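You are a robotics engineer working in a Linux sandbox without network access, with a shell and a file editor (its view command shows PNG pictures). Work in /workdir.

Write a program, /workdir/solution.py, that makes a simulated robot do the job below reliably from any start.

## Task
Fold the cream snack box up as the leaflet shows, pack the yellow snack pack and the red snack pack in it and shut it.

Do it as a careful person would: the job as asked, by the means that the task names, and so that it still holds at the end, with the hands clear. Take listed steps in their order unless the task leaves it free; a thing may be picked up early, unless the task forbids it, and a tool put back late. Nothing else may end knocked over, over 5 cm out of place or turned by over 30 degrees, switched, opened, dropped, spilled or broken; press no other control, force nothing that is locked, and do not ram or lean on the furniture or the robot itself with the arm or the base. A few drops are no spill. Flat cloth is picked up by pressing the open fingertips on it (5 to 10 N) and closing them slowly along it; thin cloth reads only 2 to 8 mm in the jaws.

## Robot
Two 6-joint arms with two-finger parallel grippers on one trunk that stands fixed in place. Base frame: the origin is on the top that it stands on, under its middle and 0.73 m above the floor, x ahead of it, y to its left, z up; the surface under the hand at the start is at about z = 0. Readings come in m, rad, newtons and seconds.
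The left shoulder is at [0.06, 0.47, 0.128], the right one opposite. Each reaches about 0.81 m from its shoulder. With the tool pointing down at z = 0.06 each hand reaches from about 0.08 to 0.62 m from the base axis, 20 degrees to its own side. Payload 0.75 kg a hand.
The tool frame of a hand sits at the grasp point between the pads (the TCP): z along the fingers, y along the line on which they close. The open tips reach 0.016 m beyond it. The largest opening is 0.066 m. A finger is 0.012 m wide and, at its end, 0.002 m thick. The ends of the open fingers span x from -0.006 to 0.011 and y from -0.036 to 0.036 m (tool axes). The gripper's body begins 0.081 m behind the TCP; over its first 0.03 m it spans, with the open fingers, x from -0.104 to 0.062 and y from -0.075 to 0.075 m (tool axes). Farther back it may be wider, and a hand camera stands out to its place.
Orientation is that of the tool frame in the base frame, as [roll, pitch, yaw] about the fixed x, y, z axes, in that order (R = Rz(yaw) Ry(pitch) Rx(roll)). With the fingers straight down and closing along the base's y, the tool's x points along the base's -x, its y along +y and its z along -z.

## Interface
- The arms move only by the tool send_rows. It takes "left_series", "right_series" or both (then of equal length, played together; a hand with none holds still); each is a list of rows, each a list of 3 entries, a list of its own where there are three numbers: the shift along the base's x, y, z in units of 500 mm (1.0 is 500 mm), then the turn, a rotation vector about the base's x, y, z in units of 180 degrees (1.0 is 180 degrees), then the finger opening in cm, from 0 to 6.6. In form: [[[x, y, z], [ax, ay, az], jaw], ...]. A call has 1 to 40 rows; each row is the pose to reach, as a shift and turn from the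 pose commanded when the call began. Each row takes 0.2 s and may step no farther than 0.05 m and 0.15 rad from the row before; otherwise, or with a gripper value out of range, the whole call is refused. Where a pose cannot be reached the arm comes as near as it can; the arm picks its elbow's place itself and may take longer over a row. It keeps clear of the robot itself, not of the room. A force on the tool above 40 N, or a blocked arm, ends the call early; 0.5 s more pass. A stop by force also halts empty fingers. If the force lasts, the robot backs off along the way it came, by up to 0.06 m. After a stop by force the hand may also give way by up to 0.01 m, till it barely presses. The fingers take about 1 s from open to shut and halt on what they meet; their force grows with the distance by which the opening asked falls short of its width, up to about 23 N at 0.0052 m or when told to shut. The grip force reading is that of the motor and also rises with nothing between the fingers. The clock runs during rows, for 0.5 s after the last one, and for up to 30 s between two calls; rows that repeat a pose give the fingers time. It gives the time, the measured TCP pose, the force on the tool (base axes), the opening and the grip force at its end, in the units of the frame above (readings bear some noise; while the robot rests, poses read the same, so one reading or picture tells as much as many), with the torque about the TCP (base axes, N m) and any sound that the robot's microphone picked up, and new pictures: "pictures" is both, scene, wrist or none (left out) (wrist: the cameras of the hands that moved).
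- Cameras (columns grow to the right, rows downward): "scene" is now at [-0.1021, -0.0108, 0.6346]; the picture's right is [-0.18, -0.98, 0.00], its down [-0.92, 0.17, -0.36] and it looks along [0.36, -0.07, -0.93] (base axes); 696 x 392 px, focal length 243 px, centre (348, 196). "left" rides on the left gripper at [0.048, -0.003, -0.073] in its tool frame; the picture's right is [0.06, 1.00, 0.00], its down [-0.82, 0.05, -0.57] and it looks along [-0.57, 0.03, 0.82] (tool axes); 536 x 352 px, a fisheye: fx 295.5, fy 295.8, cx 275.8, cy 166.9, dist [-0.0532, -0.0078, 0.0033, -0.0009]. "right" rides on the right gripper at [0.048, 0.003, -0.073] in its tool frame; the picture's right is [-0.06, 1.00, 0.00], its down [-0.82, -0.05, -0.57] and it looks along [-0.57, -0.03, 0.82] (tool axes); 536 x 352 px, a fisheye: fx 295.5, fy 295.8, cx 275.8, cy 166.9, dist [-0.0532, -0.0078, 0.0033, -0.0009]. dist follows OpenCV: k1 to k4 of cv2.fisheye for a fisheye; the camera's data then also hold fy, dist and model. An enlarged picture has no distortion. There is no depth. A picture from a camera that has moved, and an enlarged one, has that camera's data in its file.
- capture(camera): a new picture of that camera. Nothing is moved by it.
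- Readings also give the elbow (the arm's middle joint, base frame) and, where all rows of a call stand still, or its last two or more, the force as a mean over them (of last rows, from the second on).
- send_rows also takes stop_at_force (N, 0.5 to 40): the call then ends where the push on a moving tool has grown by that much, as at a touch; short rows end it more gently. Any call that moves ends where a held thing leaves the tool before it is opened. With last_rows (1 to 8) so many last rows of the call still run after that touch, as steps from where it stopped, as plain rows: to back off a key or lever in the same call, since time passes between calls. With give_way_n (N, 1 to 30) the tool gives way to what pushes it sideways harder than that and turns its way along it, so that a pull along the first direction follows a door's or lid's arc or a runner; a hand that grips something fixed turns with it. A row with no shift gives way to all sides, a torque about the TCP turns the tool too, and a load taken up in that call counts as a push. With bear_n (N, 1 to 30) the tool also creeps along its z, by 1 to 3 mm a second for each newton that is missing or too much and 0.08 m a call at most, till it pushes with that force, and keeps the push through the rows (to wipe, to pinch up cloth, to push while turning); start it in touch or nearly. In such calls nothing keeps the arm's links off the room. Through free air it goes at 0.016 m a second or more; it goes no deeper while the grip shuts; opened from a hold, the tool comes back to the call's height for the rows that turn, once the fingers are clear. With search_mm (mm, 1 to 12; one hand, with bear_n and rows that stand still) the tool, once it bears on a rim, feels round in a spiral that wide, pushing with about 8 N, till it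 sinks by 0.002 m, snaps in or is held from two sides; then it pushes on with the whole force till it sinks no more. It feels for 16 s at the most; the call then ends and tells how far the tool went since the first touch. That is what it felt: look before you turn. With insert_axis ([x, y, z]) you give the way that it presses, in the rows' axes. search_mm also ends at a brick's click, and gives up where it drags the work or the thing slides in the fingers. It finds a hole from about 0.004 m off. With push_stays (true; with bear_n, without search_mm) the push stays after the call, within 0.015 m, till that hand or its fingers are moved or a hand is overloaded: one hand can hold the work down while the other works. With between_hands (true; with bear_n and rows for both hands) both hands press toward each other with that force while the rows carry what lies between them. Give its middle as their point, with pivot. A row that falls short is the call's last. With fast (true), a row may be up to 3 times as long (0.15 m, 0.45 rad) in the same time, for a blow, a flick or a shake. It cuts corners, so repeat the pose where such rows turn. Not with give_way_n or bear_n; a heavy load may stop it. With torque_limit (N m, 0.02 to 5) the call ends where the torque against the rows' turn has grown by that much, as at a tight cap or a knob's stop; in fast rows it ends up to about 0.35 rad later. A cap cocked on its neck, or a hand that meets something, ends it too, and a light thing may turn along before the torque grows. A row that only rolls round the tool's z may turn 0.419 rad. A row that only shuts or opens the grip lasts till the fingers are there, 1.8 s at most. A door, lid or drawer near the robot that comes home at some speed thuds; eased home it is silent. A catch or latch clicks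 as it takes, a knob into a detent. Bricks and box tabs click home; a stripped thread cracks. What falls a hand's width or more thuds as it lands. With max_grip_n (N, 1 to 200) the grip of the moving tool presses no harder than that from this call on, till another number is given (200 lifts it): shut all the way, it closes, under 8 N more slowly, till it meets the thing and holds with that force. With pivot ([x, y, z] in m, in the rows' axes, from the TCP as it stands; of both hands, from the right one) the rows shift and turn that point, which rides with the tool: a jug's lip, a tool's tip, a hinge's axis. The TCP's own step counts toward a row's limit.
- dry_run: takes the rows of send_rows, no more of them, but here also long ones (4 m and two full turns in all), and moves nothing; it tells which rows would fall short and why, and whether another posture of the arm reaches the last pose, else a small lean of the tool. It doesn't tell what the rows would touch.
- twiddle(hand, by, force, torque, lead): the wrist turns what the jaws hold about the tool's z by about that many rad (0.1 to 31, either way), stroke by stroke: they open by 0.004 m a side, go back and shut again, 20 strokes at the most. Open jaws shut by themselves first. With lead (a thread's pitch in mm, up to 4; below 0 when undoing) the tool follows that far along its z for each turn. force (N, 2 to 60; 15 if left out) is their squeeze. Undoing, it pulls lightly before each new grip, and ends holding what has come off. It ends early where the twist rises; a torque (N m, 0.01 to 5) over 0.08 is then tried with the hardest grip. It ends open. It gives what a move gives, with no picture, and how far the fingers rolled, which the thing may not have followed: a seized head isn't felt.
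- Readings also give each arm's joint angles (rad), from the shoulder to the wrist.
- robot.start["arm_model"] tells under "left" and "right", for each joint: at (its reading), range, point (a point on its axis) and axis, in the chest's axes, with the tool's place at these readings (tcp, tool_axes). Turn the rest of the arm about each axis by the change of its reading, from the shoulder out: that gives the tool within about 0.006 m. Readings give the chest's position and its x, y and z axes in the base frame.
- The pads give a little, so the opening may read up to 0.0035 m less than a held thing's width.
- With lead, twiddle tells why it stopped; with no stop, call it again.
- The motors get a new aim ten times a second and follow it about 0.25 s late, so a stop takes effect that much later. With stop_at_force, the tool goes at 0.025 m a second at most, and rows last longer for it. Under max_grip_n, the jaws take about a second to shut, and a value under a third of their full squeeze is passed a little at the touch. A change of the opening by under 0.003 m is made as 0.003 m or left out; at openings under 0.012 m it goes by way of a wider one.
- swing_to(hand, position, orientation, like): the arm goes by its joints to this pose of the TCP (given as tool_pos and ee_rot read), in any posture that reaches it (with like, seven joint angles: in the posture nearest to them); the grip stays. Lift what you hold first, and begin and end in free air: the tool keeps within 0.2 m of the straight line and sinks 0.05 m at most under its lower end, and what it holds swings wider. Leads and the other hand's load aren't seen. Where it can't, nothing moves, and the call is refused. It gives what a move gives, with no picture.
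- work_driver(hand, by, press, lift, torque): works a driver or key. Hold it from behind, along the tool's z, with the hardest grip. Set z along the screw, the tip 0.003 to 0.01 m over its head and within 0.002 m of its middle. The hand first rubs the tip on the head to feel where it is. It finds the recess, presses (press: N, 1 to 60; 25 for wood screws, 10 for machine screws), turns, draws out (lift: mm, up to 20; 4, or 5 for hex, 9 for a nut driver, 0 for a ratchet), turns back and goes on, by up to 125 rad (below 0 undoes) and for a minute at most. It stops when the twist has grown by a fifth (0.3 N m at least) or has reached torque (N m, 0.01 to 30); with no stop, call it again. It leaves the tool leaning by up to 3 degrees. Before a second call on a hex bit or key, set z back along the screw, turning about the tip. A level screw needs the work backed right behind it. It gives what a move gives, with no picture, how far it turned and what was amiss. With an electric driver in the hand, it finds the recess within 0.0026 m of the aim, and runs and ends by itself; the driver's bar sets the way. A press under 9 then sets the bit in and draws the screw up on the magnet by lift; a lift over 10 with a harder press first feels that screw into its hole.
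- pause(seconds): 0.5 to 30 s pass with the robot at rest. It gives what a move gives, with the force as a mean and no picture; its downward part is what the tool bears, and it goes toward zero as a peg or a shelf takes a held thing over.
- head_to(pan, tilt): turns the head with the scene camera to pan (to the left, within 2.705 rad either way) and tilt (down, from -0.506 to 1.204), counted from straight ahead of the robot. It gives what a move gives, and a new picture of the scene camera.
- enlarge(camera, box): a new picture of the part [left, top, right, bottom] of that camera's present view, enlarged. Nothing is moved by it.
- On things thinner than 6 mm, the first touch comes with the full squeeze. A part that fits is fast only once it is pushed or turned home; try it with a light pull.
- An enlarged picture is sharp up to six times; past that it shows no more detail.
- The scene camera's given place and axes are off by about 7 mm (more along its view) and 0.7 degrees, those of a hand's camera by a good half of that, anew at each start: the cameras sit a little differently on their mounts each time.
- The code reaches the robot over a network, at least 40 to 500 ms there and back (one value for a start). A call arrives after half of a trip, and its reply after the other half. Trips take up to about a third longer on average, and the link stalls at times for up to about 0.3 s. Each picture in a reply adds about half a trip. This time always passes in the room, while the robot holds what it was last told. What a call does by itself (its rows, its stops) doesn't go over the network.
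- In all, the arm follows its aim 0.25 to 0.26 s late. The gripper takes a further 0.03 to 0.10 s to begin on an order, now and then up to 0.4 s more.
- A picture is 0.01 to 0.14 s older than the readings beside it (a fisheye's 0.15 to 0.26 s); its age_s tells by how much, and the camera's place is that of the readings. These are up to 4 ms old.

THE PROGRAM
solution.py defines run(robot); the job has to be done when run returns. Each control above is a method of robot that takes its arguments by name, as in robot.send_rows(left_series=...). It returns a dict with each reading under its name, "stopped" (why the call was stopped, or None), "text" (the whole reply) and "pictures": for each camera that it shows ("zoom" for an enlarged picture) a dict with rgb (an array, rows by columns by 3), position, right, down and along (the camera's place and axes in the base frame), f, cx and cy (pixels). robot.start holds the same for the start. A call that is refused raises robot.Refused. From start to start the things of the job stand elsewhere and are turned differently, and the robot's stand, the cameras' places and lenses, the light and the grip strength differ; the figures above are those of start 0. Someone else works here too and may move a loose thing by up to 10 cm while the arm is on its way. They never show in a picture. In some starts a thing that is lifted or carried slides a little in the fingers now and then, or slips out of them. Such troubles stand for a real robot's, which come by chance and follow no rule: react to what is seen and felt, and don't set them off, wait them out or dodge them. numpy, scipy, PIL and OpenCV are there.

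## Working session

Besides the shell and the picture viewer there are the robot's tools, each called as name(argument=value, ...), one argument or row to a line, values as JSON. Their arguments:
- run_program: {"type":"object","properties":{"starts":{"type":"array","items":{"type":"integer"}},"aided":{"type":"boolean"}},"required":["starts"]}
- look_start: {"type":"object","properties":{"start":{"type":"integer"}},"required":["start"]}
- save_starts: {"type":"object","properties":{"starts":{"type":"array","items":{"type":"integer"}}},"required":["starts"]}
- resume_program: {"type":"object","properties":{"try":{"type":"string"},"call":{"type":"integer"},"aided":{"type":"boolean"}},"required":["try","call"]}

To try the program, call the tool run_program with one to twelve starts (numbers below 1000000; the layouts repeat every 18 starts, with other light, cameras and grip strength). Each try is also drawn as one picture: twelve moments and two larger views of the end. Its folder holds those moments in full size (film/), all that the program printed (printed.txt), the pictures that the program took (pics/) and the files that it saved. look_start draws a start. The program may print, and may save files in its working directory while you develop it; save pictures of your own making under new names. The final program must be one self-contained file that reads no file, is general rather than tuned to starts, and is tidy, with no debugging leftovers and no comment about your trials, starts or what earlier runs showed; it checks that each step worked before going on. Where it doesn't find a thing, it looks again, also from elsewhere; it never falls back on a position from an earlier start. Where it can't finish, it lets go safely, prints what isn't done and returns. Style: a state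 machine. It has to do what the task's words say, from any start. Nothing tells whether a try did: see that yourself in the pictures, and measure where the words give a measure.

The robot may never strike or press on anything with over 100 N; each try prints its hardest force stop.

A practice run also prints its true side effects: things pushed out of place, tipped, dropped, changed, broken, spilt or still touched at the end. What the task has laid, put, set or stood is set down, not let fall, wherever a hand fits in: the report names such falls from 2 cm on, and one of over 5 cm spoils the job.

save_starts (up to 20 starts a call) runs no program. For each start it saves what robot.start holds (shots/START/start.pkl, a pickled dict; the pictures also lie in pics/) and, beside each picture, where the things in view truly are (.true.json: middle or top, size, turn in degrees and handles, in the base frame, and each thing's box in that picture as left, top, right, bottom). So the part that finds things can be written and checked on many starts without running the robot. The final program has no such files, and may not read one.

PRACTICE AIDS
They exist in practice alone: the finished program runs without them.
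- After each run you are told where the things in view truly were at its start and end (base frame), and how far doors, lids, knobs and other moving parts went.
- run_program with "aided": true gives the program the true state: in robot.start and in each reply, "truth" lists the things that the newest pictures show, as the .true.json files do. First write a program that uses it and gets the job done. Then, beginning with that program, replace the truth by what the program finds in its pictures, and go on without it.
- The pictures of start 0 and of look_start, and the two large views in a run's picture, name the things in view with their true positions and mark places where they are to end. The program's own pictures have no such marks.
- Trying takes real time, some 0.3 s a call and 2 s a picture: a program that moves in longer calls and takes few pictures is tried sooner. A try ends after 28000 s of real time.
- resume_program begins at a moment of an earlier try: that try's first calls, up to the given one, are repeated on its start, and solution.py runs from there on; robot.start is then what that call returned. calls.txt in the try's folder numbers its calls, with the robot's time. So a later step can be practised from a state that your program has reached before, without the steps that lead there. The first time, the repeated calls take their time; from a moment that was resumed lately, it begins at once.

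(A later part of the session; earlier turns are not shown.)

```bash
cd /workdir && cat src/d_see.py src/e_eyes.py
```

```text
# ---------------------------------------------------------------- pictures
# Pixels and directions in a picture are complex numbers: column + 1j * row.

class View:
    """A picture, the camera that took it, and the edges in it."""

    def __init__(self, picture, p=None, R=None):
        self.picture, self.rgb = picture, np.ascontiguousarray(picture['rgb'])
        self.p, self.R = self.given(picture) if p is None else (p, R)
        self.free = np.ones(self.rgb.shape[:2], np.uint8)
        smooth = cv2.GaussianBlur(np.log(self.rgb + np.float32(25)), (0, 0), .7)
        slopes = (np.gradient(smooth, axis=1) + 1j * np.gradient(smooth, axis=0)) ** 2
        self.slopes, self.power, self.fields = slopes.sum(2), np.abs(slopes).sum(2), {}

    @staticmethod
    def given(picture):
        axes = np.column_stack([picture[axis] for axis in ('right', 'down', 'along')])
        return np.array(picture['position'], float), matrix(rotvec(axes))

    def pose(self, mount):
        """The camera's pose once it is shifted and turned a little in its own axes."""
        return self.p + mount[..., :3] @ self.R.T, self.R @ matrix(mount[..., 3:])

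    def project(self, points, mount=None):
        p, R = (self.p, self.R) if mount is None else self.pose(mount)
        d, lens = (points - p[..., None, :]) @ R, self.picture
        u = d[..., 0] + 1j * d[..., 1]
        if lens.get('model') == 'fisheye':
            angle = np.minimum(np.arctan2(np.abs(u), d[..., 2]), 1.5)
            u = u / (np.abs(u) + 1e-12) * angle * np.polyval([*lens['dist'][::-1], 1], angle ** 2)
        else:
            u = u / np.maximum(d[..., 2], 1e-3)
        return u.real * lens['f'] + lens['cx'] - .5 + 1j * (u.imag * lens.get('fy', lens['f']) + lens['cy'] - .5)

    def pixel(self, point):
        """How long a pixel is at that point."""
        return np.linalg.norm(point - self.p) / self.picture['f']

    def normals(self, points, tangents):
        return 1j * np.exp(1j * np.angle(self.project(points + tangents * 1e-4) - self.project(points)))

    @staticmethod
    def read(image, u):
        flat = u.ravel()
        flat = np.r_[flat, np.zeros(-len(flat) % 1024)].reshape(-1, 1024)
        values = cv2.remap(image, np.float32(flat.real), np.float32(flat.imag), cv2.INTER_LINEAR)
        return values.reshape(flat.size, *image.shape[2:])[:u.size].reshape(u.shape + image.shape[2:])

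    def edges(self, u, normals, blur=0., faint=.035):
        """How clearly an edge with this normal runs through each pixel: 1 at most, below 0 if it runs across."""
        if (blur, faint) not in self.fields:
            field = self.slopes / (self.power + faint ** 2) * self.free
            field = np.float32(np.dstack([field.real, field.imag]))
            self.fields[blur, faint] = cv2.GaussianBlur(field, (0, 0), blur) * np.hypot(1, blur * .7) if blur else field
        field, doubled = self.read(self.fields[blur, faint], u), normals * normals
        return np.minimum(field[..., 0] * doubled.real + field[..., 1] * doubled.imag, 1)

    def hide(self, centres, radii):
        """Mark what a row of spheres covers, together with the gaps between them."""
        depth = (centres - self.p) @ self.R[:, 2]
        u, r = self.project(centres)[depth > .03], (radii * self.picture['f'] / depth)[depth > .03]
        rings = (u[:, None] + r[:, None] * np.exp(1j * np.arange(12) * np.pi / 6)).ravel()
        if len(rings):
            cv2.fillConvexPoly(self.free, cv2.convexHull(np.int32(np.column_stack([rings.real, rings.imag]))), 0)

    def top(self, centre, reach, step):
        """The level plane through the centre as seen from above, rows along x; and its points."""
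        steps = np.arange(-reach, reach, step)
        points = centre + steps[:, None, None] * X + steps[:, None] * Y
        return self.read(self.rgb, self.project(points)), points


# ---------------------------------------------------------------- the box in a picture

PLACE_SPREAD = np.array([.01, .01, .05])
SCANS = ([{name: range(0, 120, 2)} for name in CREASES if name.endswith('side')]
         + [{'front wall': range(0, 96, 5), 'inner wall': range(-6, 115, 6)}, {'back wall': range(0, 94, 4), 'lid': range(-3, 99, 3)}]
         + [{name: range(-50 if 'ear' in name else -4, 126, 2)} for name in CREASES if not name.endswith('side')])
FLAT_LOW, FLAT_HIGH = (np.array([pick(outline, 0) for *_, outline in PANELS.values()])[:, None] * MM for pick in (np.min, np.max))


class Outline:
    """The card's edges as a view would show them: where the face ends, and how wide the cut face is beside it."""

    def __init__(self, view, box):
        points, out, inner = box.rim()
        self.side = np.sign(((view.p - points) * inner).sum(-1))[..., None]
        self.points, self.tangents = self.face(box), np.cross(inner, out)
        self.at, self.normals = view.project(self.points), view.normals(self.points, self.tangents)
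        band = view.project(points - inner * self.side * CARD / 2) - self.at
        self.band = self.normals * (band / self.normals).real * (((view.p - points) * out).sum(-1) > 0) * ~RIM_CREASE
        R, t = box.moves()
        start, eye = ((p - t[..., None, :]) @ R - Z * CARD / 2 for p in (self.points[..., None, :, :], view.p))
        part = start[..., 2:] / (start[..., 2:] - eye[..., 2:] + 1e-12)
        hit = (start + (eye - start) * part)[..., :2]
        hidden = (((hit > FLAT_LOW) & (hit < FLAT_HIGH)).all(-1) & (part[..., 0] > .002) & (part[..., 0] < 1)).any(-2)
        bends = np.stack([box.yaw * 0] + [np.abs(box.angles[name]) for name in CREASES], -1)[..., RIM_PANEL]
        self.weight = ~hidden * view.read(view.free, self.at) * np.where(RIM_CREASE, .5 * (bends > 35), 1)

    def face(self, box):
        points, out, inner = box.rim()
        return points + (inner * self.side - out * (self.side > 0) * RIM_CREASE[:, None]) * CARD / 2

    def clarity(self, view, blur=0.):
        return (view.edges(self.at, self.normals, blur) + view.edges(self.at + self.band, self.normals, blur)) / 2

    def score(self, view, blur=0.):
        """Edges that show count for this outline, edges that fail to show against it."""
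        return (self.weight * (self.clarity(view, blur) - .3)).sum(-1)

    def share(self, view, names=PANELS):
        """What part of these panels' edges shows where it should, and of how many points."""
        weight = self.weight * np.isin(RIM_PANEL, [list(PANELS).index(name) for name in names])
        return weight @ (self.clarity(view) > .3) / max(weight.sum(), 1), weight.sum()

    def offsets(self, view, reach):
        """How far along its normal each point's edge was found, and how clearly."""
        steps = np.arange(-reach - 1, reach + 1.1, .5)
        u, normals = self.at[:, None] + self.normals[:, None] * steps, self.normals[:, None]
        profile = sum(np.sqrt(np.maximum(view.edges(v, normals, faint=.15), 0)) for v in (u, u + self.band[:, None])) / 2
        before, here, after = profile[:, :-2], profile[:, 1:-1], profile[:, 2:]
        peaks = (here > before) * (here >= after) * np.minimum(here, .45) * (1 - .5 * (steps[1:-1] / (reach + 1)) ** 2)
        pick = np.arange(len(u)), np.argmax(peaks + .1 * here * (peaks > 0), 1)
        a, b, c = before[pick], here[pick], after[pick]
        return steps[1:-1][pick[1]] + .25 * np.clip((a - c) / (a - 2 * b + c - 1e-9), -1, 1), np.clip(peaks[pick] / .15 - .7, 0, 1)


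def refine(view, box, spread, reaches, expected=None):
    """Fit the box's state and then the camera's mount, as far as they have a spread, to the edges.

    The view is moved by the fit. Returns the box and the information matrix of what was fitted.
    """
    free = np.flatnonzero(spread)
    spread, moved = spread[free], np.zeros(6)
    prior = np.r_[(expected or box).state(), moved][free]
    for reach in reaches:
        outline, state = Outline(view, box), np.r_[box.state(), np.zeros(6)]
        offsets, clear = outline.offsets(view, reach)
        trials = state + np.eye(len(state))[free] * 1e-5
        u = view.project(outline.face(Box.of(trials[:, :-6])), trials[:, -6:])
        J = ((u - outline.at) / outline.normals).real.T / 1e-5
        step, off = np.zeros(len(free)), np.r_[box.state(), moved][free] - prior
        for scale in np.geomspace(reach * .7, max(.5, reach * .12), 6):
            weights = outline.weight * clear / (1 + ((J @ step - offsets) / scale) ** 2) ** 2 / (2 * scale) ** 2
            pull = 1 / (spread ** 2 + (off + step) ** 2 / 4)
            information = J.T @ (J * weights[:, None]) + np.diag(pull)
            step = np.linalg.solve(information, J.T @ (weights * offsets) - pull * off)
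        state[free] += step
        box, moved = Box.of(state[:-6]), moved + state[-6:]
        view.p, view.R = view.pose(state[-6:])
    return box, information


def places(xs, ys, yaws):
    return np.stack(np.meshgrid(xs, ys, yaws), -1).reshape(-1, 3)


def around(place, step, n, arm):
    """A grid of places round one, in steps that move a point at that distance from it alike."""
    steps = np.arange(-n, n + 1) * step
    return place + places(steps, steps, steps / arm)


def search(view, points, tangents, candidates, step, keep):
    """The places, best first and with their scores, at which these edges of a rigid thing show."""
    def scores(trials, blur):
        R = np.swapaxes(about(2, trials[:, 2]), 1, 2)
        at = points @ R + (trials * [1, 1, 0])[:, None]
        return view.edges(view.project(at), view.normals(at, tangents @ R), round(blur / pixel, 1)).mean(1)

    pixel, arm = view.pixel(candidates.mean(0) * [1, 1, 0]), np.linalg.norm(points[:, :2], axis=1).mean()
    coarse, found = np.concatenate([scores(part, step * .6) for part in np.array_split(candidates, len(candidates) // 2000 + 1)]), []
    for _ in range(keep):
        place = candidates[np.argmax(coarse)]
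        coarse[np.linalg.norm((candidates - place) * [1, 1, arm], axis=1) < 2.5 * step] = -1
        for fine in step / 2, step / 4, step / 8:
            trials = around(place, fine, 2, arm)
            values = scores(trials, max(fine * .6, pixel / 2))
            place = trials[np.argmax(values)]
        found.append((values.max(), place))
    return sorted(found, key=lambda pair: -pair[0])


def search_box(view, box, candidates, step, keep=8):
    """The box in the best of these places, its creases as they are."""
    outline = Outline(view, box)
    pick = np.flatnonzero(~RIM_CREASE & (outline.points[:, 2] < .07))[::4]
    found = search(view, (outline.points[pick] - box.centre) @ box.R, outline.tangents[pick] @ box.R, candidates, step, keep)
    return max((box.placed(*place) for _, place in found), key=lambda box: Outline(view, box).score(view, 1.))


def scan(view, box, ranges):
    """The box with the angles, out of all these, that fit best; card doesn't go through the table."""
    grid = np.array(list(itertools.product(*ranges.values())), float)
    columns = [3 + CREASES.index(name) for name in ranges]
    states = np.tile(box.state(), (len(grid) + 1, 1))
    states[1:, columns] = grid
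    scores = -np.minimum(((states - states[0]) / 15) ** 2, 2).sum(1)
    for part in np.array_split(np.arange(len(states)), len(states) // 200 + 1):
        outline = Outline(view, Box.of(states[part]))
        scores[part] += outline.score(view, 1.2 * len(ranges)) - 20 * (outline.points[..., 2].min(1) < -5 * MM)
    return Box.of(states[np.argmax(scores)])


def fit_box(view, guess, loose):
    """The box as the view shows it. The loose creases, and those whose panels don't show as guessed, may be anywhere."""
    box = search_box(view, guess, around(guess.state()[:3], 5 * MM, 4, .15), 5 * MM, 2)
    spread = np.r_[PLACE_SPREAD, [8. if name in loose else 2. for name in CREASES], np.zeros(6)]
    box, _ = refine(view, box, spread, (6, 4, 3))
    for _ in range(2):
        outline, before = Outline(view, box), box
        unclear = [name for name in CREASES for share, points in [outline.share(view, [name])] if share < .55 and points > 4]
        for ranges in SCANS:
            if set(ranges) & {*loose, *unclear}:
                box = scan(view, box, ranges)
        box, _ = refine(view, box, spread, (4, 3, 2))
        if np.abs(box.state() - before.state()).max() < 1.5:
            break
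    return box


# ---------------------------------------------------------------- finding the other things

PACK, BOARD, LEAFLET = np.array([54, 122, 22]) * MM, np.array([190, 170, 9]) * MM, np.array([420, 193, 265]) * MM
LABEL, LABEL_OFF = np.array([44, 40]) * MM, 21 * MM
LABEL_LINES = np.array([(14.5, 12.5, 2.5), (18, 4, 2.5), (11, -6.5, 4), (7, -15, 2.5)]) * MM  # half length, height, half height
COLOURS = {'yellow': lambda r, g, b: np.minimum(r, g) - b - 1.5 * np.maximum(r - g - .3, 0), 'red': lambda r, g, b: r - np.maximum(g, b)}


def polygon(corners, spacing, closed=True):
    """Points along the sides of a polygon, and the tangents there."""
    corners = np.array(corners, float)
    sides = [(a, b, int(np.linalg.norm(b - a) / spacing)) for a, b in zip(corners, np.roll(corners, -1, 0))][:None if closed else -1]
    return (np.vstack([a + (b - a) * (np.arange(n)[:, None] + .5) / n for a, b, n in sides]),
            np.vstack([np.tile(unit(b - a), (n, 1)) for a, b, n in sides]))


SHAPES = {'board': polygon(np.array([(-.5, -.5, 1), (.5, -.5, 1), (.5, .5, 1), (-.5, .5, 1)]) * BOARD, .012),
          'leaflet': polygon(np.array([(-.5, -.05, .9), (-.5, -.5, 0), (.5, -.5, 0), (.5, -.05, .9)]) * LEAFLET, .012, False),
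          'edge': polygon([(0, -.5, 0), (0, .5, 0)], .012, False)}


def solids_of(name, place):
    centre, R = place * [1, 1, 0], about(2, place[2])
    if name == 'board':
        return [(centre + Z * BOARD[2] / 2, R, BOARD / 2)]
    slope, size = np.degrees(np.arctan2(LEAFLET[1] / 2, LEAFLET[2])), np.array([LEAFLET[0], 6 * MM, np.hypot(LEAFLET[1] / 2, LEAFLET[2])])
    return [(centre + R @ (LEAFLET * [0, s / 4, .5]), R @ turn(X, s * slope), size / 2) for s in (1, -1)]


def colourful(rgb, colour):
    return COLOURS[colour](*np.moveaxis(np.log(rgb + np.float32(12)), -1, 0))


def labels(view, colour, on_table):
    """Points of the table's area at which a label of this colour may lie, likeliest first."""
    rgb, points = view.top(np.array([.15, 0, .028]), .55, 3 * MM)
    level = cv2.GaussianBlur(colourful(rgb, colour), (0, 0), 3.5) * (on_table(points) > 0)
    peaks = np.argwhere((level == cv2.dilate(level, np.ones((21, 21)))) & (level > .4))
    return [points[i, j] for i, j in sorted(peaks, key=lambda peak: -level[tuple(peak)])[:4]]


def read_label(view, colour, near):
    """The pack whose label lies near this point, at its height, as a solid; None if there is none."""
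    step = .5 * MM
    rgb, points = view.top(near, .06, step)
    level = colourful(rgb, colour)
    peak = np.quantile(level, .95)
    mask = cv2.morphologyEx(np.uint8(level > .72 * peak), cv2.MORPH_CLOSE, np.ones((5, 5)))
    outlines = cv2.findContours(mask, cv2.RETR_EXTERNAL, cv2.CHAIN_APPROX_NONE)[0]
    if peak < .6 or not outlines:
        return None
    mask = cv2.drawContours(0 * mask, [max(outlines, key=cv2.contourArea)], 0, 1, -1)
    pixels = np.argwhere(cv2.morphologyEx(mask, cv2.MORPH_OPEN, cv2.getStructuringElement(cv2.MORPH_ELLIPSE, (17, 17))))
    if not .8 < len(pixels) * step ** 2 / LABEL.prod() < 1.25:
        return None
    offsets = (pixels - pixels.mean(0)) @ [step, 1j * step]
    yaws = np.angle(-(offsets ** 4).sum()) / 4 + np.arange(4) * np.pi / 2
    ink, local = -level[tuple(pixels.T)], offsets * np.exp(-1j * yaws)[:, None]
    inner = np.abs(np.stack([local[0].real, local[0].imag])).max(0) < 18 * MM
    text = np.any([(np.abs(local.real) < length) & (np.abs(local.imag - y) < height) for length, y, height in LABEL_LINES], 0)
    match = [np.corrcoef(ink[inner], lines[inner])[0, 1] for lines in text]
    R = about(2, yaws[np.argmax(match)])
    return (points[tuple(pixels.T)].mean(0) + R @ [0, LABEL_OFF, -PACK[2] / 2], R, PACK / 2) if max(match) > .25 else None


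# ---------------------------------------------------------------- what is known of the scene

HEAD_TILT = 1.2
CALIBRATION_SPREAD = np.r_[[.04] * 6, [.012] * 3, [.003] * 3, [.008] * 3]


class World:
    """The box, the solids of the other things and the table's edges, kept up by looking."""

    def __init__(self, rig):
        self.rig, self.box, self.things, self.spots = rig, None, {'unseen': [(Z * .1, np.eye(3), np.array([1, 1, .17]))]}, {}
        self.edges = [(-X, .065)]  # the robot's foot stands on the table, so it reaches back that far
        self.mount, self.head = np.zeros(6), None

    def but(self, *names):
        return [solid for name, solids in self.things.items() if name not in names for solid in solids]

    def on_table(self, points):
        """How far inside the table's edges each point lies."""
        return np.min([limit - points @ normal for normal, limit in self.edges], 0)

    def head_view(self, picture):
        view = View(picture)
        view.p, view.R = view.pose(self.mount)
        view.hide(np.array([(0, 0, .02), (0, 0, .12)]), np.array([.057, .04]))
        view.hide(np.array([(0, 0, .12), (-.08, 0, .52)]), np.array([.03, .024]))
        for arm in self.rig.arms:
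            at = spheres(arm.side, arm.joints() + arm.offset, arm.opening()) + arm.shift
            shoulder, elbow = SHOULDER[arm.side], at[-len(UPPER_AT) - 1]
            view.hide(np.array([shoulder * [1, 1, 0], shoulder]), np.array([.1, .065]))
            view.hide(np.array([shoulder, elbow]), np.array([.06, .05]))
            for part in slice(0, FINGERS, 2), slice(1, FINGERS, 2), slice(FINGERS, WHOLE_HAND), slice(WHOLE_HAND - 1, -len(UPPER_AT)):
                view.hide(at[part], RADII[part] + 3 * MM)
        return view

    def wide(self, pan=None):
        reply = self.rig.call('capture', camera='scene') if pan is None else self.rig.call('head_to', pan=pan, tilt=HEAD_TILT)
        self.head = self.head_view(reply['pictures']['scene'])
        return self.head

    def zoom(self, points, margin):
        u, size = self.head.project(points), self.head.rgb.shape[1::-1]
        u, margin = np.column_stack([u.real, u.imag]), margin / self.head.pixel(points.mean(0))
        low = np.clip(u.min(0) - margin, 0, np.subtract(size, 40))
        corners = np.r_[low, np.clip(u.max(0) + margin, low + 40, size)]
        return self.head_view(self.rig.call('enlarge', camera='scene', box=[int(v) for v in corners])['pictures']['zoom'])

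    def hand_picture(self, arm):
        """A picture of the hand's camera, and where that camera is said to sit from the fingertips."""
        self.rig.call('pause', seconds=.5)
        picture = self.rig.call('capture', camera=arm.side)['pictures'][arm.side]
        (p, R), (eye, axes) = arm.reading(), View.given(picture)
        return picture, (eye - p) @ R - Z * TIP, R.T @ axes

    def hand_view(self, arm):
        (picture, eye, axes), (p, R) = self.hand_picture(arm), arm.pose()
        view = View(picture, p + R @ eye, R @ axes)
        view.p, view.R = view.pose(arm.mount)
        return view, (arm.joints(), eye, axes)

    def find_blank(self):
        """Find the flat blank, and take the head camera's true height and tilt from it."""
        anywhere = places(np.arange(-.05, .4, .015), np.arange(-.42, .43, .015), np.radians(np.arange(0, 360, 5)))
        for pan in 0, .5, -.5:
            box = search_box(self.wide(pan), Box(.15, 0., 0.), anywhere, .015, 40)
            if Outline(self.head, box).share(self.head)[0] > .55:
                self.wide(0)
                view, fixed = self.zoom(box.corners(), .025), np.zeros(len(CREASES))
                box, _ = refine(view, box, np.r_[PLACE_SPREAD * 9, fixed, np.zeros(6)], (12, 8, 5))
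                box, _ = refine(view, box, np.r_[PLACE_SPREAD * 9, fixed, .005, .005, .008, .01, .01, .01], (8, 5, 3, 2, 2))
                if Outline(view, box).share(view)[0] > .75:
                    p, R = View.given(view.picture)
                    self.box, self.mount = box, np.r_[(view.p - p) @ R, rotvec(R.T @ view.R)]
                    return
        raise Retry('the flat box is nowhere to be seen')

    def find_surroundings(self):
        view, self.things, self.spots, self.edges = self.wide(), {}, {}, self.edges[:1]
        lines = np.array([(d * np.cos(a), d * np.sin(a), a) for a in np.radians(np.arange(-18, 19, 1.5)) for d in np.arange(.2, .6, .01)])
        for score, place in search(view, *SHAPES['edge'], lines, .01, 6):
            normal = about(2, place[2]) @ X
            if score > .52 and self.box.centre @ normal < place[:2] @ normal[:2] - .05:
                self.edges.append((normal, place[:2] @ normal[:2]))
        self.find_thing('leaflet', places(np.arange(.25, .65, .012), np.arange(-.55, .55, .012), np.radians(np.arange(-130, -49, 4))))
        for colour in COLOURS:
            self.find_pack(colour)
        x, y, _ = np.mean([self.things[colour][0][0] for colour in COLOURS], 0)
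        near = np.arange(-.12, .12, .012)
        self.find_thing('board', places(x + near, y + near, np.radians(np.arange(0, 180, 5))))

    def find_thing(self, name, candidates):
        """Take the best of these places for the thing, if it shows there clearly better than where it was."""
        candidates = candidates[self.on_table(candidates) > .06]
        if len(candidates):
            (score, place), *_ = search(self.head, *SHAPES[name], candidates, .012, 4)
            known = search(self.head, *SHAPES[name], self.spots[name][None], 3 * MM, 1)[0][0] if name in self.spots else 0
            if score > max(.55, known + .25):
                self.spots[name], self.things[name] = place, solids_of(name, place)

    def nearby(self, view, box):
        """The box where it best fits, should someone have moved it."""
        return search_box(view, box, around(box.state()[:3], .012, 10, .17), .012)

    def look(self, expected=None, wary=True):
        """Bring the box's state up to date; a step may have left its creases as expected or as they were."""
        guesses = [self.box] + ([self.box.bent(expected)] if expected else [])
        self.wide()
        for attempt in range(3):
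            view = self.zoom(np.vstack([box.corners() for box in guesses]), .035)
            box = max((fit_box(view, guess, expected or {}) for guess in guesses), key=lambda box: Outline(view, box).score(view))
            if Outline(view, box).share(view)[0] > (.72, .66, .6)[attempt] - .1 * (not wary):
                break
            if not wary:
                return
            guesses = [self.nearby(self.head, guess) for guess in guesses]
            expected = dict.fromkeys(CREASES) if attempt else expected
        else:
            raise Retry('the box is not to be made out')
        self.box = box
        for name, place in list(self.spots.items()) if wary else []:
            self.find_thing(name, around(place, .012, 9, .2))

    def confirm(self):
        """Make sure, just before touching it, that the box has not been moved."""
        view = self.wide()
        moved = self.nearby(view, self.box)
        if (np.abs(moved.corners(['floor']) - self.box.corners(['floor'])).max() > 5 * MM
                and Outline(view, moved).score(view, .6) > Outline(view, self.box).score(view, .6) + 15):
            self.box = moved
            raise Retry('the box has been moved')

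    def rest_height(self, point):
        """How high the face lies on which a pack at this point rests."""
        if self.in_box(point, 0):
            return CARD
        return BOARD[2] * ('board' not in self.things or distance(point * [1, 1, 0], self.things['board']) < .01)

    def packed(self):
        return [colour for colour in COLOURS if colour in self.inside]

    def in_box(self, point, margin):
        return bool((np.abs((point - self.box.centre) @ self.box.R)[:2] < np.array([.094, .085]) - margin).all())

    def find_pack(self, colour):
        for pan in None, .5, -.5:
            for point in labels(self.wide(pan), colour, self.on_table):
                point = point * [1, 1, 0] + Z * (self.rest_height(point) + PACK[2])
                pack = read_label(self.zoom(point[None], .07), colour, point)
                if pack:
                    self.things[colour] = [pack]
                    return pan and self.wide(0)
        self.wide(0)
        raise Retry(f'the {colour} snack pack is nowhere to be seen')

    def viewpoints(self, arm, used, count):
        """Postures, as unlike as may be, from which the hand's camera sees much of the flat blank."""
        _, eye, axes = self.hand_picture(arm)
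        aims = np.array([self.box.at(x, y) for x in (-70, 0, 70) for y in (-130, -50, 50)])
        R = np.repeat(POKERS[0], 2 * len(aims), 0)
        gaze = R @ axes[:, 2]
        cameras = np.tile(np.repeat(aims, 2, 0), (len(POKERS[0]), 1)) - gaze * np.tile([[.22], [.3]], (len(R) // 2, 1))
        tips = cameras - R @ eye
        q = solve(arm.side, tips, R)
        at, rim = spheres(arm.side, q, 0.), self.box.rim()[0][~RIM_CREASE][::3]
        seen = (apply(unit(rim - cameras[:, None]), gaze) > .8).mean(1)
        q = q[(strain(q) < .6) & (tips[:, 2] > .06) & (gaze[:, 2] < -.7) & (seen > .3)
              & (np.minimum(fixed_room(at, self.but()), headroom(at)) > .045)]
        if len(q) < count:
            raise Retry('a hand cannot get a view of the box')
        picks = list(used) or [q[np.argmin(np.linalg.norm(q - q.mean(0), axis=1))]]
        while len(picks) < len(used) + count:
            picks.append(q[np.argmax(np.linalg.norm((q[:, None] - picks) * [1.5, 1.5, 1.5, .8, 1, .4], axis=-1).min(1))])
        return picks[len(used):]

    def sight(self, arm):
        """Where the hand's camera truly is, told by the flat blank in its picture; None if it doesn't show."""
        view, reading = self.hand_view(arm)
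        seeming = search_box(view, self.box, around(self.box.state()[:3], .008, 6, .25), .008, 5)
        back = self.box.R @ seeming.R.T
        view.p, view.R = self.box.centre + back @ (view.p - seeming.centre), back @ view.R
        _, information = refine(view, self.box, np.r_[np.zeros(3 + len(CREASES)), [.02] * 3, [.08] * 3], (14, 10, 7, 5, 3, 2, 2))
        share, points = Outline(view, self.box).share(view)
        if share > .5 and share * points > 50:
            spread = np.linalg.inv(information) / 2 + np.diag([.4 * MM] * 3 + [.002] * 3) ** 2
            return *reading, view.p, view.R, np.linalg.inv(np.linalg.cholesky(spread))


def calibrate(arm, sights):
    """Fit the offsets of the arm's joints, base and camera to its sights; returns how badly each is met."""
    q, eye, axes, seen_at, seen_axes, weights = map(np.array, zip(*sights))

    def misses(x):
        *_, p, R = links(arm.side, q + x[:6])
        p, R = p + x[6:9] + apply(R, eye + axes @ x[9:12]), R @ axes @ matrix(x[12:])
        back = np.swapaxes(seen_axes, 1, 2)
        return apply(weights, np.hstack([apply(back, p - seen_at), rotvec(back @ R)]))

    x = least_squares(lambda x: np.r_[misses(x).ravel(), x / CALIBRATION_SPREAD], np.r_[arm.offset, arm.shift, arm.mount],
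                      loss='soft_l1', f_scale=2, x_scale=CALIBRATION_SPREAD).x
    held = arm.joints_for(arm.p, arm.R)
    arm.offset, arm.shift, arm.mount = np.split(x, [6, 9])
    arm.p, arm.R = arm.pose_at(held)
    return np.sqrt((misses(x) ** 2).mean(1))
```

```bash
cd /workdir && cat src/f_hands.py src/g_fold.py
```

```text
# ---------------------------------------------------------------- what the hands do

PARKED = np.array([0, -.1, 1.4, 0, 1.8, 0])
HOLD_FORCE = 20


def finger(R, width=0., side=None):
    """The four corners of a fingertip from the hand's point, and the edges that rise from them.

    Shut, both fingers count as one; of open ones, that on the given side.
    """
    faces = ((-2 * MM, -.445), (2 * MM, .445))
    if width:
        faces = np.sign(R[:, 1] @ side) * np.array([(width / 2 - .75 * MM, .0875), (width / 2 + 1.25 * MM, .445)])
    corners = np.array([(x * 6 * MM, y, 0) for x in (1, -1) for y, _ in faces])
    edges = np.array([(x * .36, slope, -1) for x in (1, -1) for _, slope in faces])
    return corners @ R.T, edges @ R.T


def behind_edge(panel, along, tip, outward, depth, short=0.):
    """Where the hand is when its finger, `depth` past the free edge, bears on the panel from outside."""
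    corners, edges = tip
    slope = -(edges @ outward) / edges[:, 2]
    i = np.argmax(slope - .02 * corners[:, 2] / MM)
    flank = unit(Z - outward * slope[i])
    down = flank if flank @ panel.inner > 0 else panel.out
    return panel.at(along, panel.high[1] - short, -CARD / 2) - down * depth - corners[i]


def behind_face(panel, along, out, tip):
    """Where the hand is when its fingertip is over this point of the outer face and bears on it."""
    p = panel.at(along, out) - tip[0].mean(0)
    return p + panel.inner * short_of(panel, p, tip)


def short_of(panel, p, tip):
    """How far a finger of the hand at p is from the panel's outer face."""
    corners, edges = tip
    local = ((p + corners + edges * np.arange(0, 70, 2)[:, None, None] * MM).reshape(-1, 3) - panel.origin) @ panel.axes
    over = np.all((local[:, :2] > panel.low) & (local[:, :2] < panel.high), 1)
    return -local[over if over.any() else slice(4), 2].max() - CARD / 2


def sole(tip):
    """How far the lowest corner of a fingertip lies under the hand's point."""
    return -tip[0][:, 2].min()


def spread_over(items, count):
    return [items[i] for i in np.linspace(0, len(items) - 1, count).astype(int)]


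class Hands:
    """Moves that the steps are made of."""

    def __init__(self, world):
        self.world, self.rig = world, world.rig

    def travel(self, arm, goal, width):
        """Take an arm through free air to these joint angles, by the clearest of a few routes."""
        start, other = arm.joints_for(arm.p, arm.R), self.rig.other(arm)
        solids = self.world.but() + (self.world.box.solids() if self.world.box else [])
        beside = spheres(other.side, other.joints() + other.offset, other.width) + other.shift

        def raised(q, by):
            return q - np.array([0, 1, -.3, 0, -.3, 0]) * by

        def path(route):
            return np.vstack([np.linspace(a, b, int(np.abs(b - a).max() / .075) + 2)[1:] for a, b in zip(route, route[1:])])

        def cost(route):
            at = spheres(arm.side, path(route) + arm.offset, max(width, arm.width)) + arm.shift
            return (crowding(np.minimum.reduce([fixed_room(at, solids), headroom(at), between(at, beside)]), .05) + .01).sum()

        routes = [[start, raised(start, a), raised(goal, b), goal] for a, b in itertools.product((0, .25, .5), repeat=2)]
        routes += [[start, raised(start, a), np.r_[waist, PARKED[1:]], raised(goal, b), goal]
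                   for a, b, waist in itertools.product((0, .25), (0, .25), (start[0], goal[0]))]
        arm.bias = np.zeros(6)
        arm.move([Way(*arm.pose_at(q), width, np.zeros(3)) for q in path(min(routes, key=cost))], step=None)

    def hover(self, arm, p, R, width=0., height=HOVER):
        self.travel(arm, arm.joints_for(p + Z * height, R), width)

    def park(self, arm):
        """Put an arm out of the head camera's way, and tell the robot anew where it is to be."""
        if np.abs(arm.joints_for(arm.p, arm.R) - PARKED).max() > 1e-4:
            self.travel(arm, PARKED, arm.width)
            p, R = arm.sent
            self.rig.call('swing_to', hand=arm.side, position=p.tolist(),
                          orientation=Rotation.from_matrix(R).as_euler('xyz').tolist())

    def press(self, arm, p, force, tip=None):
        """Set a fingertip down with the hand over the surface point p; tell how much too high it reads."""
        p = p + Z * sole(tip or finger(arm.R))
        arm.move([Way(p + Z * 8 * MM), Way(p + Z * 3 * MM), Way(p, force=-Z * force)])
        for _ in range(4):
            if arm.felt()[2] > .6 * force:
                return arm.pose()[0][2] - p[2]
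            arm.go(arm.p - Z * 2.5 * MM)
        raise Retry('the fingertips met nothing')

    def lift_off(self, arm, height=HOVER):
        p = arm.pose()[0]
        while height > .01 and strain(arm.joints_for(p + Z * height, arm.R)) > .9:
            height -= .01
        arm.bias = np.zeros(6)
        arm.move([Way(p + Z * 3 * MM, force=np.zeros(3)), Way(p + Z * height)])

    def leave(self, *arms):
        for arm in arms:
            self.lift_off(arm)
        for arm in arms:
            self.park(arm)

    def withdraw(self):
        """Let go of whatever the hands are at, draw them back and park them."""
        low = [arm for arm in self.rig.arms if arm.pose()[0][2] < .24]
        for arm in low:
            arm.forget()
            arm.go(width=min(OPEN, arm.opening() + .016) if arm.opening() > 1.5 * MM else 0.)
            arm.go(arm.p - arm.R[:, 2] * .03)
        self.leave(*low)
        for arm in self.rig.arms:
            self.park(arm)


class Step(Hands):
    """A piece of work on the box as it now stands: its `roles`, the angles `expected` after it, and how to `play` it."""

    roles, expected = (), None

    def __init__(self, world):
        super().__init__(world)
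        self.box = world.box

    @staticmethod
    def jointly(lead, helper):
        return 0.

    def cast(self, R=np.eye(3), t=np.zeros(3), bound=np.inf):
        return cast(self.world, self.roles, R, t, bound, self.jointly)

    def through(self, names, keys, step=5):
        """The box at short steps while the named creases go from their present angles through the keys."""
        keys = np.array([[self.box.angles[name] for name in names], *keys], float)
        rows = [np.linspace(a, b, int(np.abs(b - a).sum() / step) + 2)[1:] for a, b in zip(keys, keys[1:])]
        return [self.box.bent(dict(zip(names, row))) for row in np.vstack([keys[:1], *rows])]

    def held(self, lead, xs, ys, best=(0, 0), weight=.1):
        """The leading role, and that of a hand which holds the floor down at one of these spots."""
        tools, costs = POKERS
        strokes = [((x, y), [Key(self.box.at(x, y, 3), box) for box in lead.boxes], tools,
                    costs + weight * np.hypot(x - best[0], y - best[1]) / 50) for x in xs for y in ys]
        return lead, Role(strokes, 0., ['floor'])

    def take_up(self, hold, pusher, start, R, width):
        """Bring both hands over their places and hold the floor down."""
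        spot = self.box.at(*hold.label, 3)
        self.hover(hold.arm, spot, hold.R)
        self.hover(pusher, start, R, width)
        self.world.confirm()
        self.press(hold.arm, spot, HOLD_FORCE)


# ---------------------------------------------------------------- folding the tray

HOOK, WIDE = .05, .064


def rests_at(peak):
    """The angle to which a crease springs back."""
    return .63 * (peak - 14)


class Edgewise(Step):
    """A step in which one finger of the open hand works on the free edge of a row of panels."""

    def __init__(self, world, names, short):
        super().__init__(world)
        self.names, self.last, self.short = names, names[-1], short
        self.outward = self.box.R @ np.r_[PANELS[self.last][2], 0]
        self.alongs = (0,) if names == FRONT else (-.04, 0, .04)

    def held_opposite(self, lead):
        x, y = -np.array(PANELS[self.last][2])
        if x:
            return self.held(lead, np.array([-15, 15, 45]) * x, (-45, 0, 45))
        return self.held(lead, (-35, 0, 35), np.array([-30, 10, 50]) * y, (0, 10 * y))


class Lift(Edgewise):
    """Push a fingertip against the edge of flat card and raise it by friction; `shares` part the bend."""

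    def __init__(self, world, shares, angle, push, short=0.):
        super().__init__(world, list(shares), short)
        self.shares, self.angle, self.push = shares, angle, push
        self.expected = {name: share * angle / 3 for name, share in shares.items()}
        boxes = [self.bent(t) for t in (0, angle / 2, angle)]
        strokes = [(along, [Key(box[self.last].at(along, box[self.last].high[1], .002) + self.outward * (gap - HOOK / 2), box)
                            for box, gap in zip(boxes, (.012, 0, 0))], *astride(self.outward, (8, 14), 8)) for along in self.alongs]
        self.roles = self.held_opposite(Role(strokes, HOOK, family(self.names[0])))

    def bent(self, angle):
        return self.box.bent({name: share * angle for name, share in self.shares.items()})

    def play(self, lead, hold):
        pusher, holder, outward, push = lead.arm, hold.arm, self.outward, self.push
        tip = finger(lead.R, HOOK, outward)

        def behind(angle):
            return behind_edge(self.bent(angle)[self.last], lead.label, tip, outward, 0., self.short)

        start = (behind(0) + outward * 9 * MM) * [1, 1, 0]
        self.take_up(hold, pusher, start, lead.R, HOOK)
        edge = behind(0) * [1, 1, 0] + Z * (sole(tip) + self.press(pusher, start, 6, tip))
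        self.rig.move({pusher: [Way(edge + outward * 5 * MM, force=-outward * push / 3 - Z * 4),
                                Way(edge, force=-outward * push * .8 - Z * 3), Way(edge, force=-outward * push - Z * 2)],
                       holder: [Way(force=holder.force + outward * push * t) for t in (.1, .3, .5)]}, step=None)
        self.note('pushed', pusher)
        for part in np.split(np.linspace(0, self.angle, 9)[1:], 2):
            pusher.move([Way(edge + behind(angle) - behind(0), force=-outward * push) for angle in part], step=None)
            self.note('lift', pusher)
        here = pusher.pose()[0]
        self.rig.move({pusher: [Way(here, force=np.zeros(3)), Way(edge + outward * 12 * MM + Z * (here[2] - edge[2]) * .6)],
                       holder: [Way(force=-Z * HOLD_FORCE)]}, step=.01)
        self.leave(pusher, holder)


class Raise(Edgewise):
    """Hook a finger under an edge and carry it up and over through the key angles.

    `pushes` gives the force by the whole bend. With `jam` it goes on with that force where ears are in the way.
    """

    def __init__(self, world, names, keys, pushes, hold, expected, short=0., jam=0, step=5, edgewise=11):
        super().__init__(world, names, short)
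        self.pushes, self.hold, self.jam, self.edgewise = pushes, hold, jam, edgewise
        self.boxes, self.expected = self.through(names, keys, step), expected
        strokes = [(along, [Key(box[self.last].at(along, box[self.last].high[1] - .01) + self.outward * (gap - HOOK / 2), box)
                            for box, gap in zip(spread_over(self.boxes, 4), (.02, .008, .004, 0))],
                    *astride(self.outward, (8, 16) if self.box.angles[names[0]] < 20 else (-4, 6, 16), 12)) for along in self.alongs]
        self.roles = self.held_opposite(Role(strokes, HOOK, family(names[0])))

    def play(self, lead, hold):
        pusher, outward, edge, now = lead.arm, self.outward, self.box[self.last], self.box.bend(self.names)
        tip, rise = finger(lead.R, HOOK, outward), np.zeros(3)
        first = np.clip(edge.at(0, edge.high[1] - self.short, -CARD / 2)[2], 0, 16 * MM)

        def way(box, load=1.):
            panel, bend = box[self.last], box.bend(self.names)
            p = behind_edge(panel, lead.label, tip, outward, np.interp(bend, (45, 75), (first, 16 * MM)), self.short)
            force = (panel.inner * np.interp(bend, *self.pushes) * np.interp(bend - now, (0, 20), (.25, 1))
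                     - panel.out * np.interp(bend, (40, 100), (self.edgewise, 0)))
            return Way(p + rise, force=force * load)

        start = way(self.box).p + outward * 10 * MM
        self.take_up(hold, pusher, start, lead.R, HOOK)
        if first < 14 * MM:
            rise = Z * self.press(pusher, start * [1, 1, 0], 5, tip)
            pusher.go(way(self.box).p + outward * 3 * MM, force=-outward * 6 - Z * 4)
        else:
            pusher.go(start)
        self.note('hooked', pusher)
        for part in np.array_split(self.boxes, 2):
            pusher.move([way(box) for box in part], step=None)
            self.note('raise', pusher)
        last = self.boxes[-1]
        if self.jam:
            goal = way(last)
            pusher.go(force=unit(goal.force) * self.jam)
            for _ in range(10):
                self.note('jam', pusher)
                if (pusher.pose()[0] - goal.p) @ unit(goal.force) > 2 * MM:
                    break
                self.rig.call('pause', seconds=.5)
            pusher.move([goal])
        self.rig.call('pause', seconds=self.hold)
        self.note('held', pusher)
        pusher.move([way(last.bent({name: last.angles[name] * part for name in self.names}), load)
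                     for part, load in np.linspace((1, .6), (.45, 0), 10)], step=None)
        self.leave(pusher, hold.arm)


class Ear(Step):
    """Carry an ear round its upright crease, pushing low so that the side stays as it stands."""

    def __init__(self, world, name, angle):
        super().__init__(world)
        self.name, self.angle, self.expected = name, angle, {name: rests_at(angle)}
        side, end, _ = name.split()
        boxes, strokes = [self.box.bent({name: t}) for t in np.linspace(self.box.angles[name], angle, 4)], []
        for facing in 8, 22:
            outward = unit(-self.box.bent({name: facing})[name].inner * [1, 1, 0])
            keys = [Key(box[name].at(0, .042, -gap) * [1, 1, 0] + Z * .016 - outward * WIDE / 2, box)
                    for box, gap in zip(boxes, (.018, .008, .014, .02))]
            strokes.append((outward, keys, *astride(outward, (0, 8, 16), 4)))
        self.roles = self.held(Role(strokes, WIDE, [name, f'{side} side']), np.array([20, -15, -50]) * SIDES[side],
                               np.array([-40, 5, 50]) * (1 if end == 'front' else -1), weight=.05)

    def play(self, lead, hold):
        pusher, R, name = lead.arm, lead.R, self.name
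        now, tip = self.box.angles[name], finger(R, WIDE, lead.label)

        def way(angle, force):
            panel = self.box.bent({name: angle})[name]
            slant = R[:, 2] @ panel.out / -R[2, 2]
            p = behind_face(panel, -np.sign(panel.along[2]) * 13 * MM, np.clip(.042 + .014 * slant, .03, .05), tip)
            return Way(p + Z * max(0, 11 * MM + sole(tip) - p[2]), force=panel.inner * force)

        start = way(now, 0).p - self.box[name].inner * 12 * MM
        self.take_up(hold, pusher, start, R, WIDE)
        pusher.go(start)
        pusher.move([way(t, np.interp(t, (now, now + 20, self.angle + 1), (0, 1.5, 4.5))) for t in np.linspace(now, self.angle, 21)], step=None)
        self.rig.call('pause', seconds=5)
        self.note('held', pusher)
        pusher.move([way(t, 0) for t in np.linspace(self.angle, 60, 10)], step=None)
        self.leave(pusher, hold.arm)


class Roll(Step):
    """Push the inner wall over with one finger, catch the front wall with the other, and pinch till the tabs click."""

    expected = dict(zip(FRONT, (89.5, 80, 99)))

    def __init__(self, world):
        super().__init__(world)
        self.outward, now = -self.box.R @ Y, [0, self.box.angles['wall top'], self.box.angles['inner wall']]
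        self.boxes = self.through(FRONT, np.maximum([(91, 20, 18), (90, 75, 20), (90, 90, 30), (90, 90, 62)], now), 8)
        self.leans = [turn(self.box.R @ X, np.interp(box.bend(FRONT), (185, 212, 240), (18, 0, -17))) for box in self.boxes]
        keys = [Key(box['inner wall'].at(0, .032, -.004) + lean @ self.outward * half, box, lean)
                for box, lean, half in zip(spread_over(self.boxes, 4), spread_over(self.leans, 4), (.042, .028, .022, .016))]
        keys.append(Key(self.box.at(0, -83, 14), self.box.bent(self.expected), turn(self.box.R @ X, -10)))
        self.roles = self.held(Role([(None, keys, *astride(self.outward))], .04, FRONT + ['left front ear', 'right front ear', 'floor']),
                               (-40, 0, 40), (20, 55), (0, 40))

    def play(self, lead, hold):
        pusher, upright, outward, ways = lead.arm, lead.R, self.outward, []
        for box, lean in zip(self.boxes, self.leans):
            R, inner, bend, width = lean @ upright, box['inner wall'], box.bend(FRONT), .056
            reach = np.interp(bend, (190, 240), (.035, .041))
            for _ in range(3 if bend > 170 else 0):
                p = behind_face(inner, 0, reach, finger(R, width, -outward))
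                width -= short_of(box['front wall'], p, finger(R, width, outward))
            width = min(.056, width + np.interp(bend, (170, 200), (.016, 0)))
            force = inner.inner * np.interp(bend, (90, 140, 185, 205), (1, 6, 7, 0)) - Z * np.interp(bend, (185, 205, 245), (0, 8, 11))
            ways.append(Way(behind_face(inner, 0, reach, finger(R, width, -outward)), R, width, force))
        start = ways[0].p + outward * 12 * MM
        self.take_up(hold, pusher, start, ways[0].R, .056)
        pusher.go(start)
        pusher.move(ways, step=None)
        self.note('roll', pusher)
        pusher.settle()
        clicks, pusher.bias = self.rig.clicks, np.zeros(6)
        pusher.go(pusher.pose()[0], force=-Z * 3)
        self.note('eased', pusher)
        pusher.go(width=0.)
        self.rig.call('pause', seconds=1)
        self.note('pinch', pusher)
        for lean in 10, 15:
            if self.rig.clicks == clicks:
                pusher.go(pusher.pose()[0] + outward * 2 * MM, upright, force=-Z * 3)
                pusher.go(pusher.pose()[0], force=-Z * 12)
                pusher.go(pusher.pose()[0], turn(self.box.R @ X, -lean) @ upright, force=-Z * 10)
                self.note('rocked', pusher)
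        pusher.go(force=np.zeros(3), width=.03)
        self.leave(pusher, hold.arm)
```

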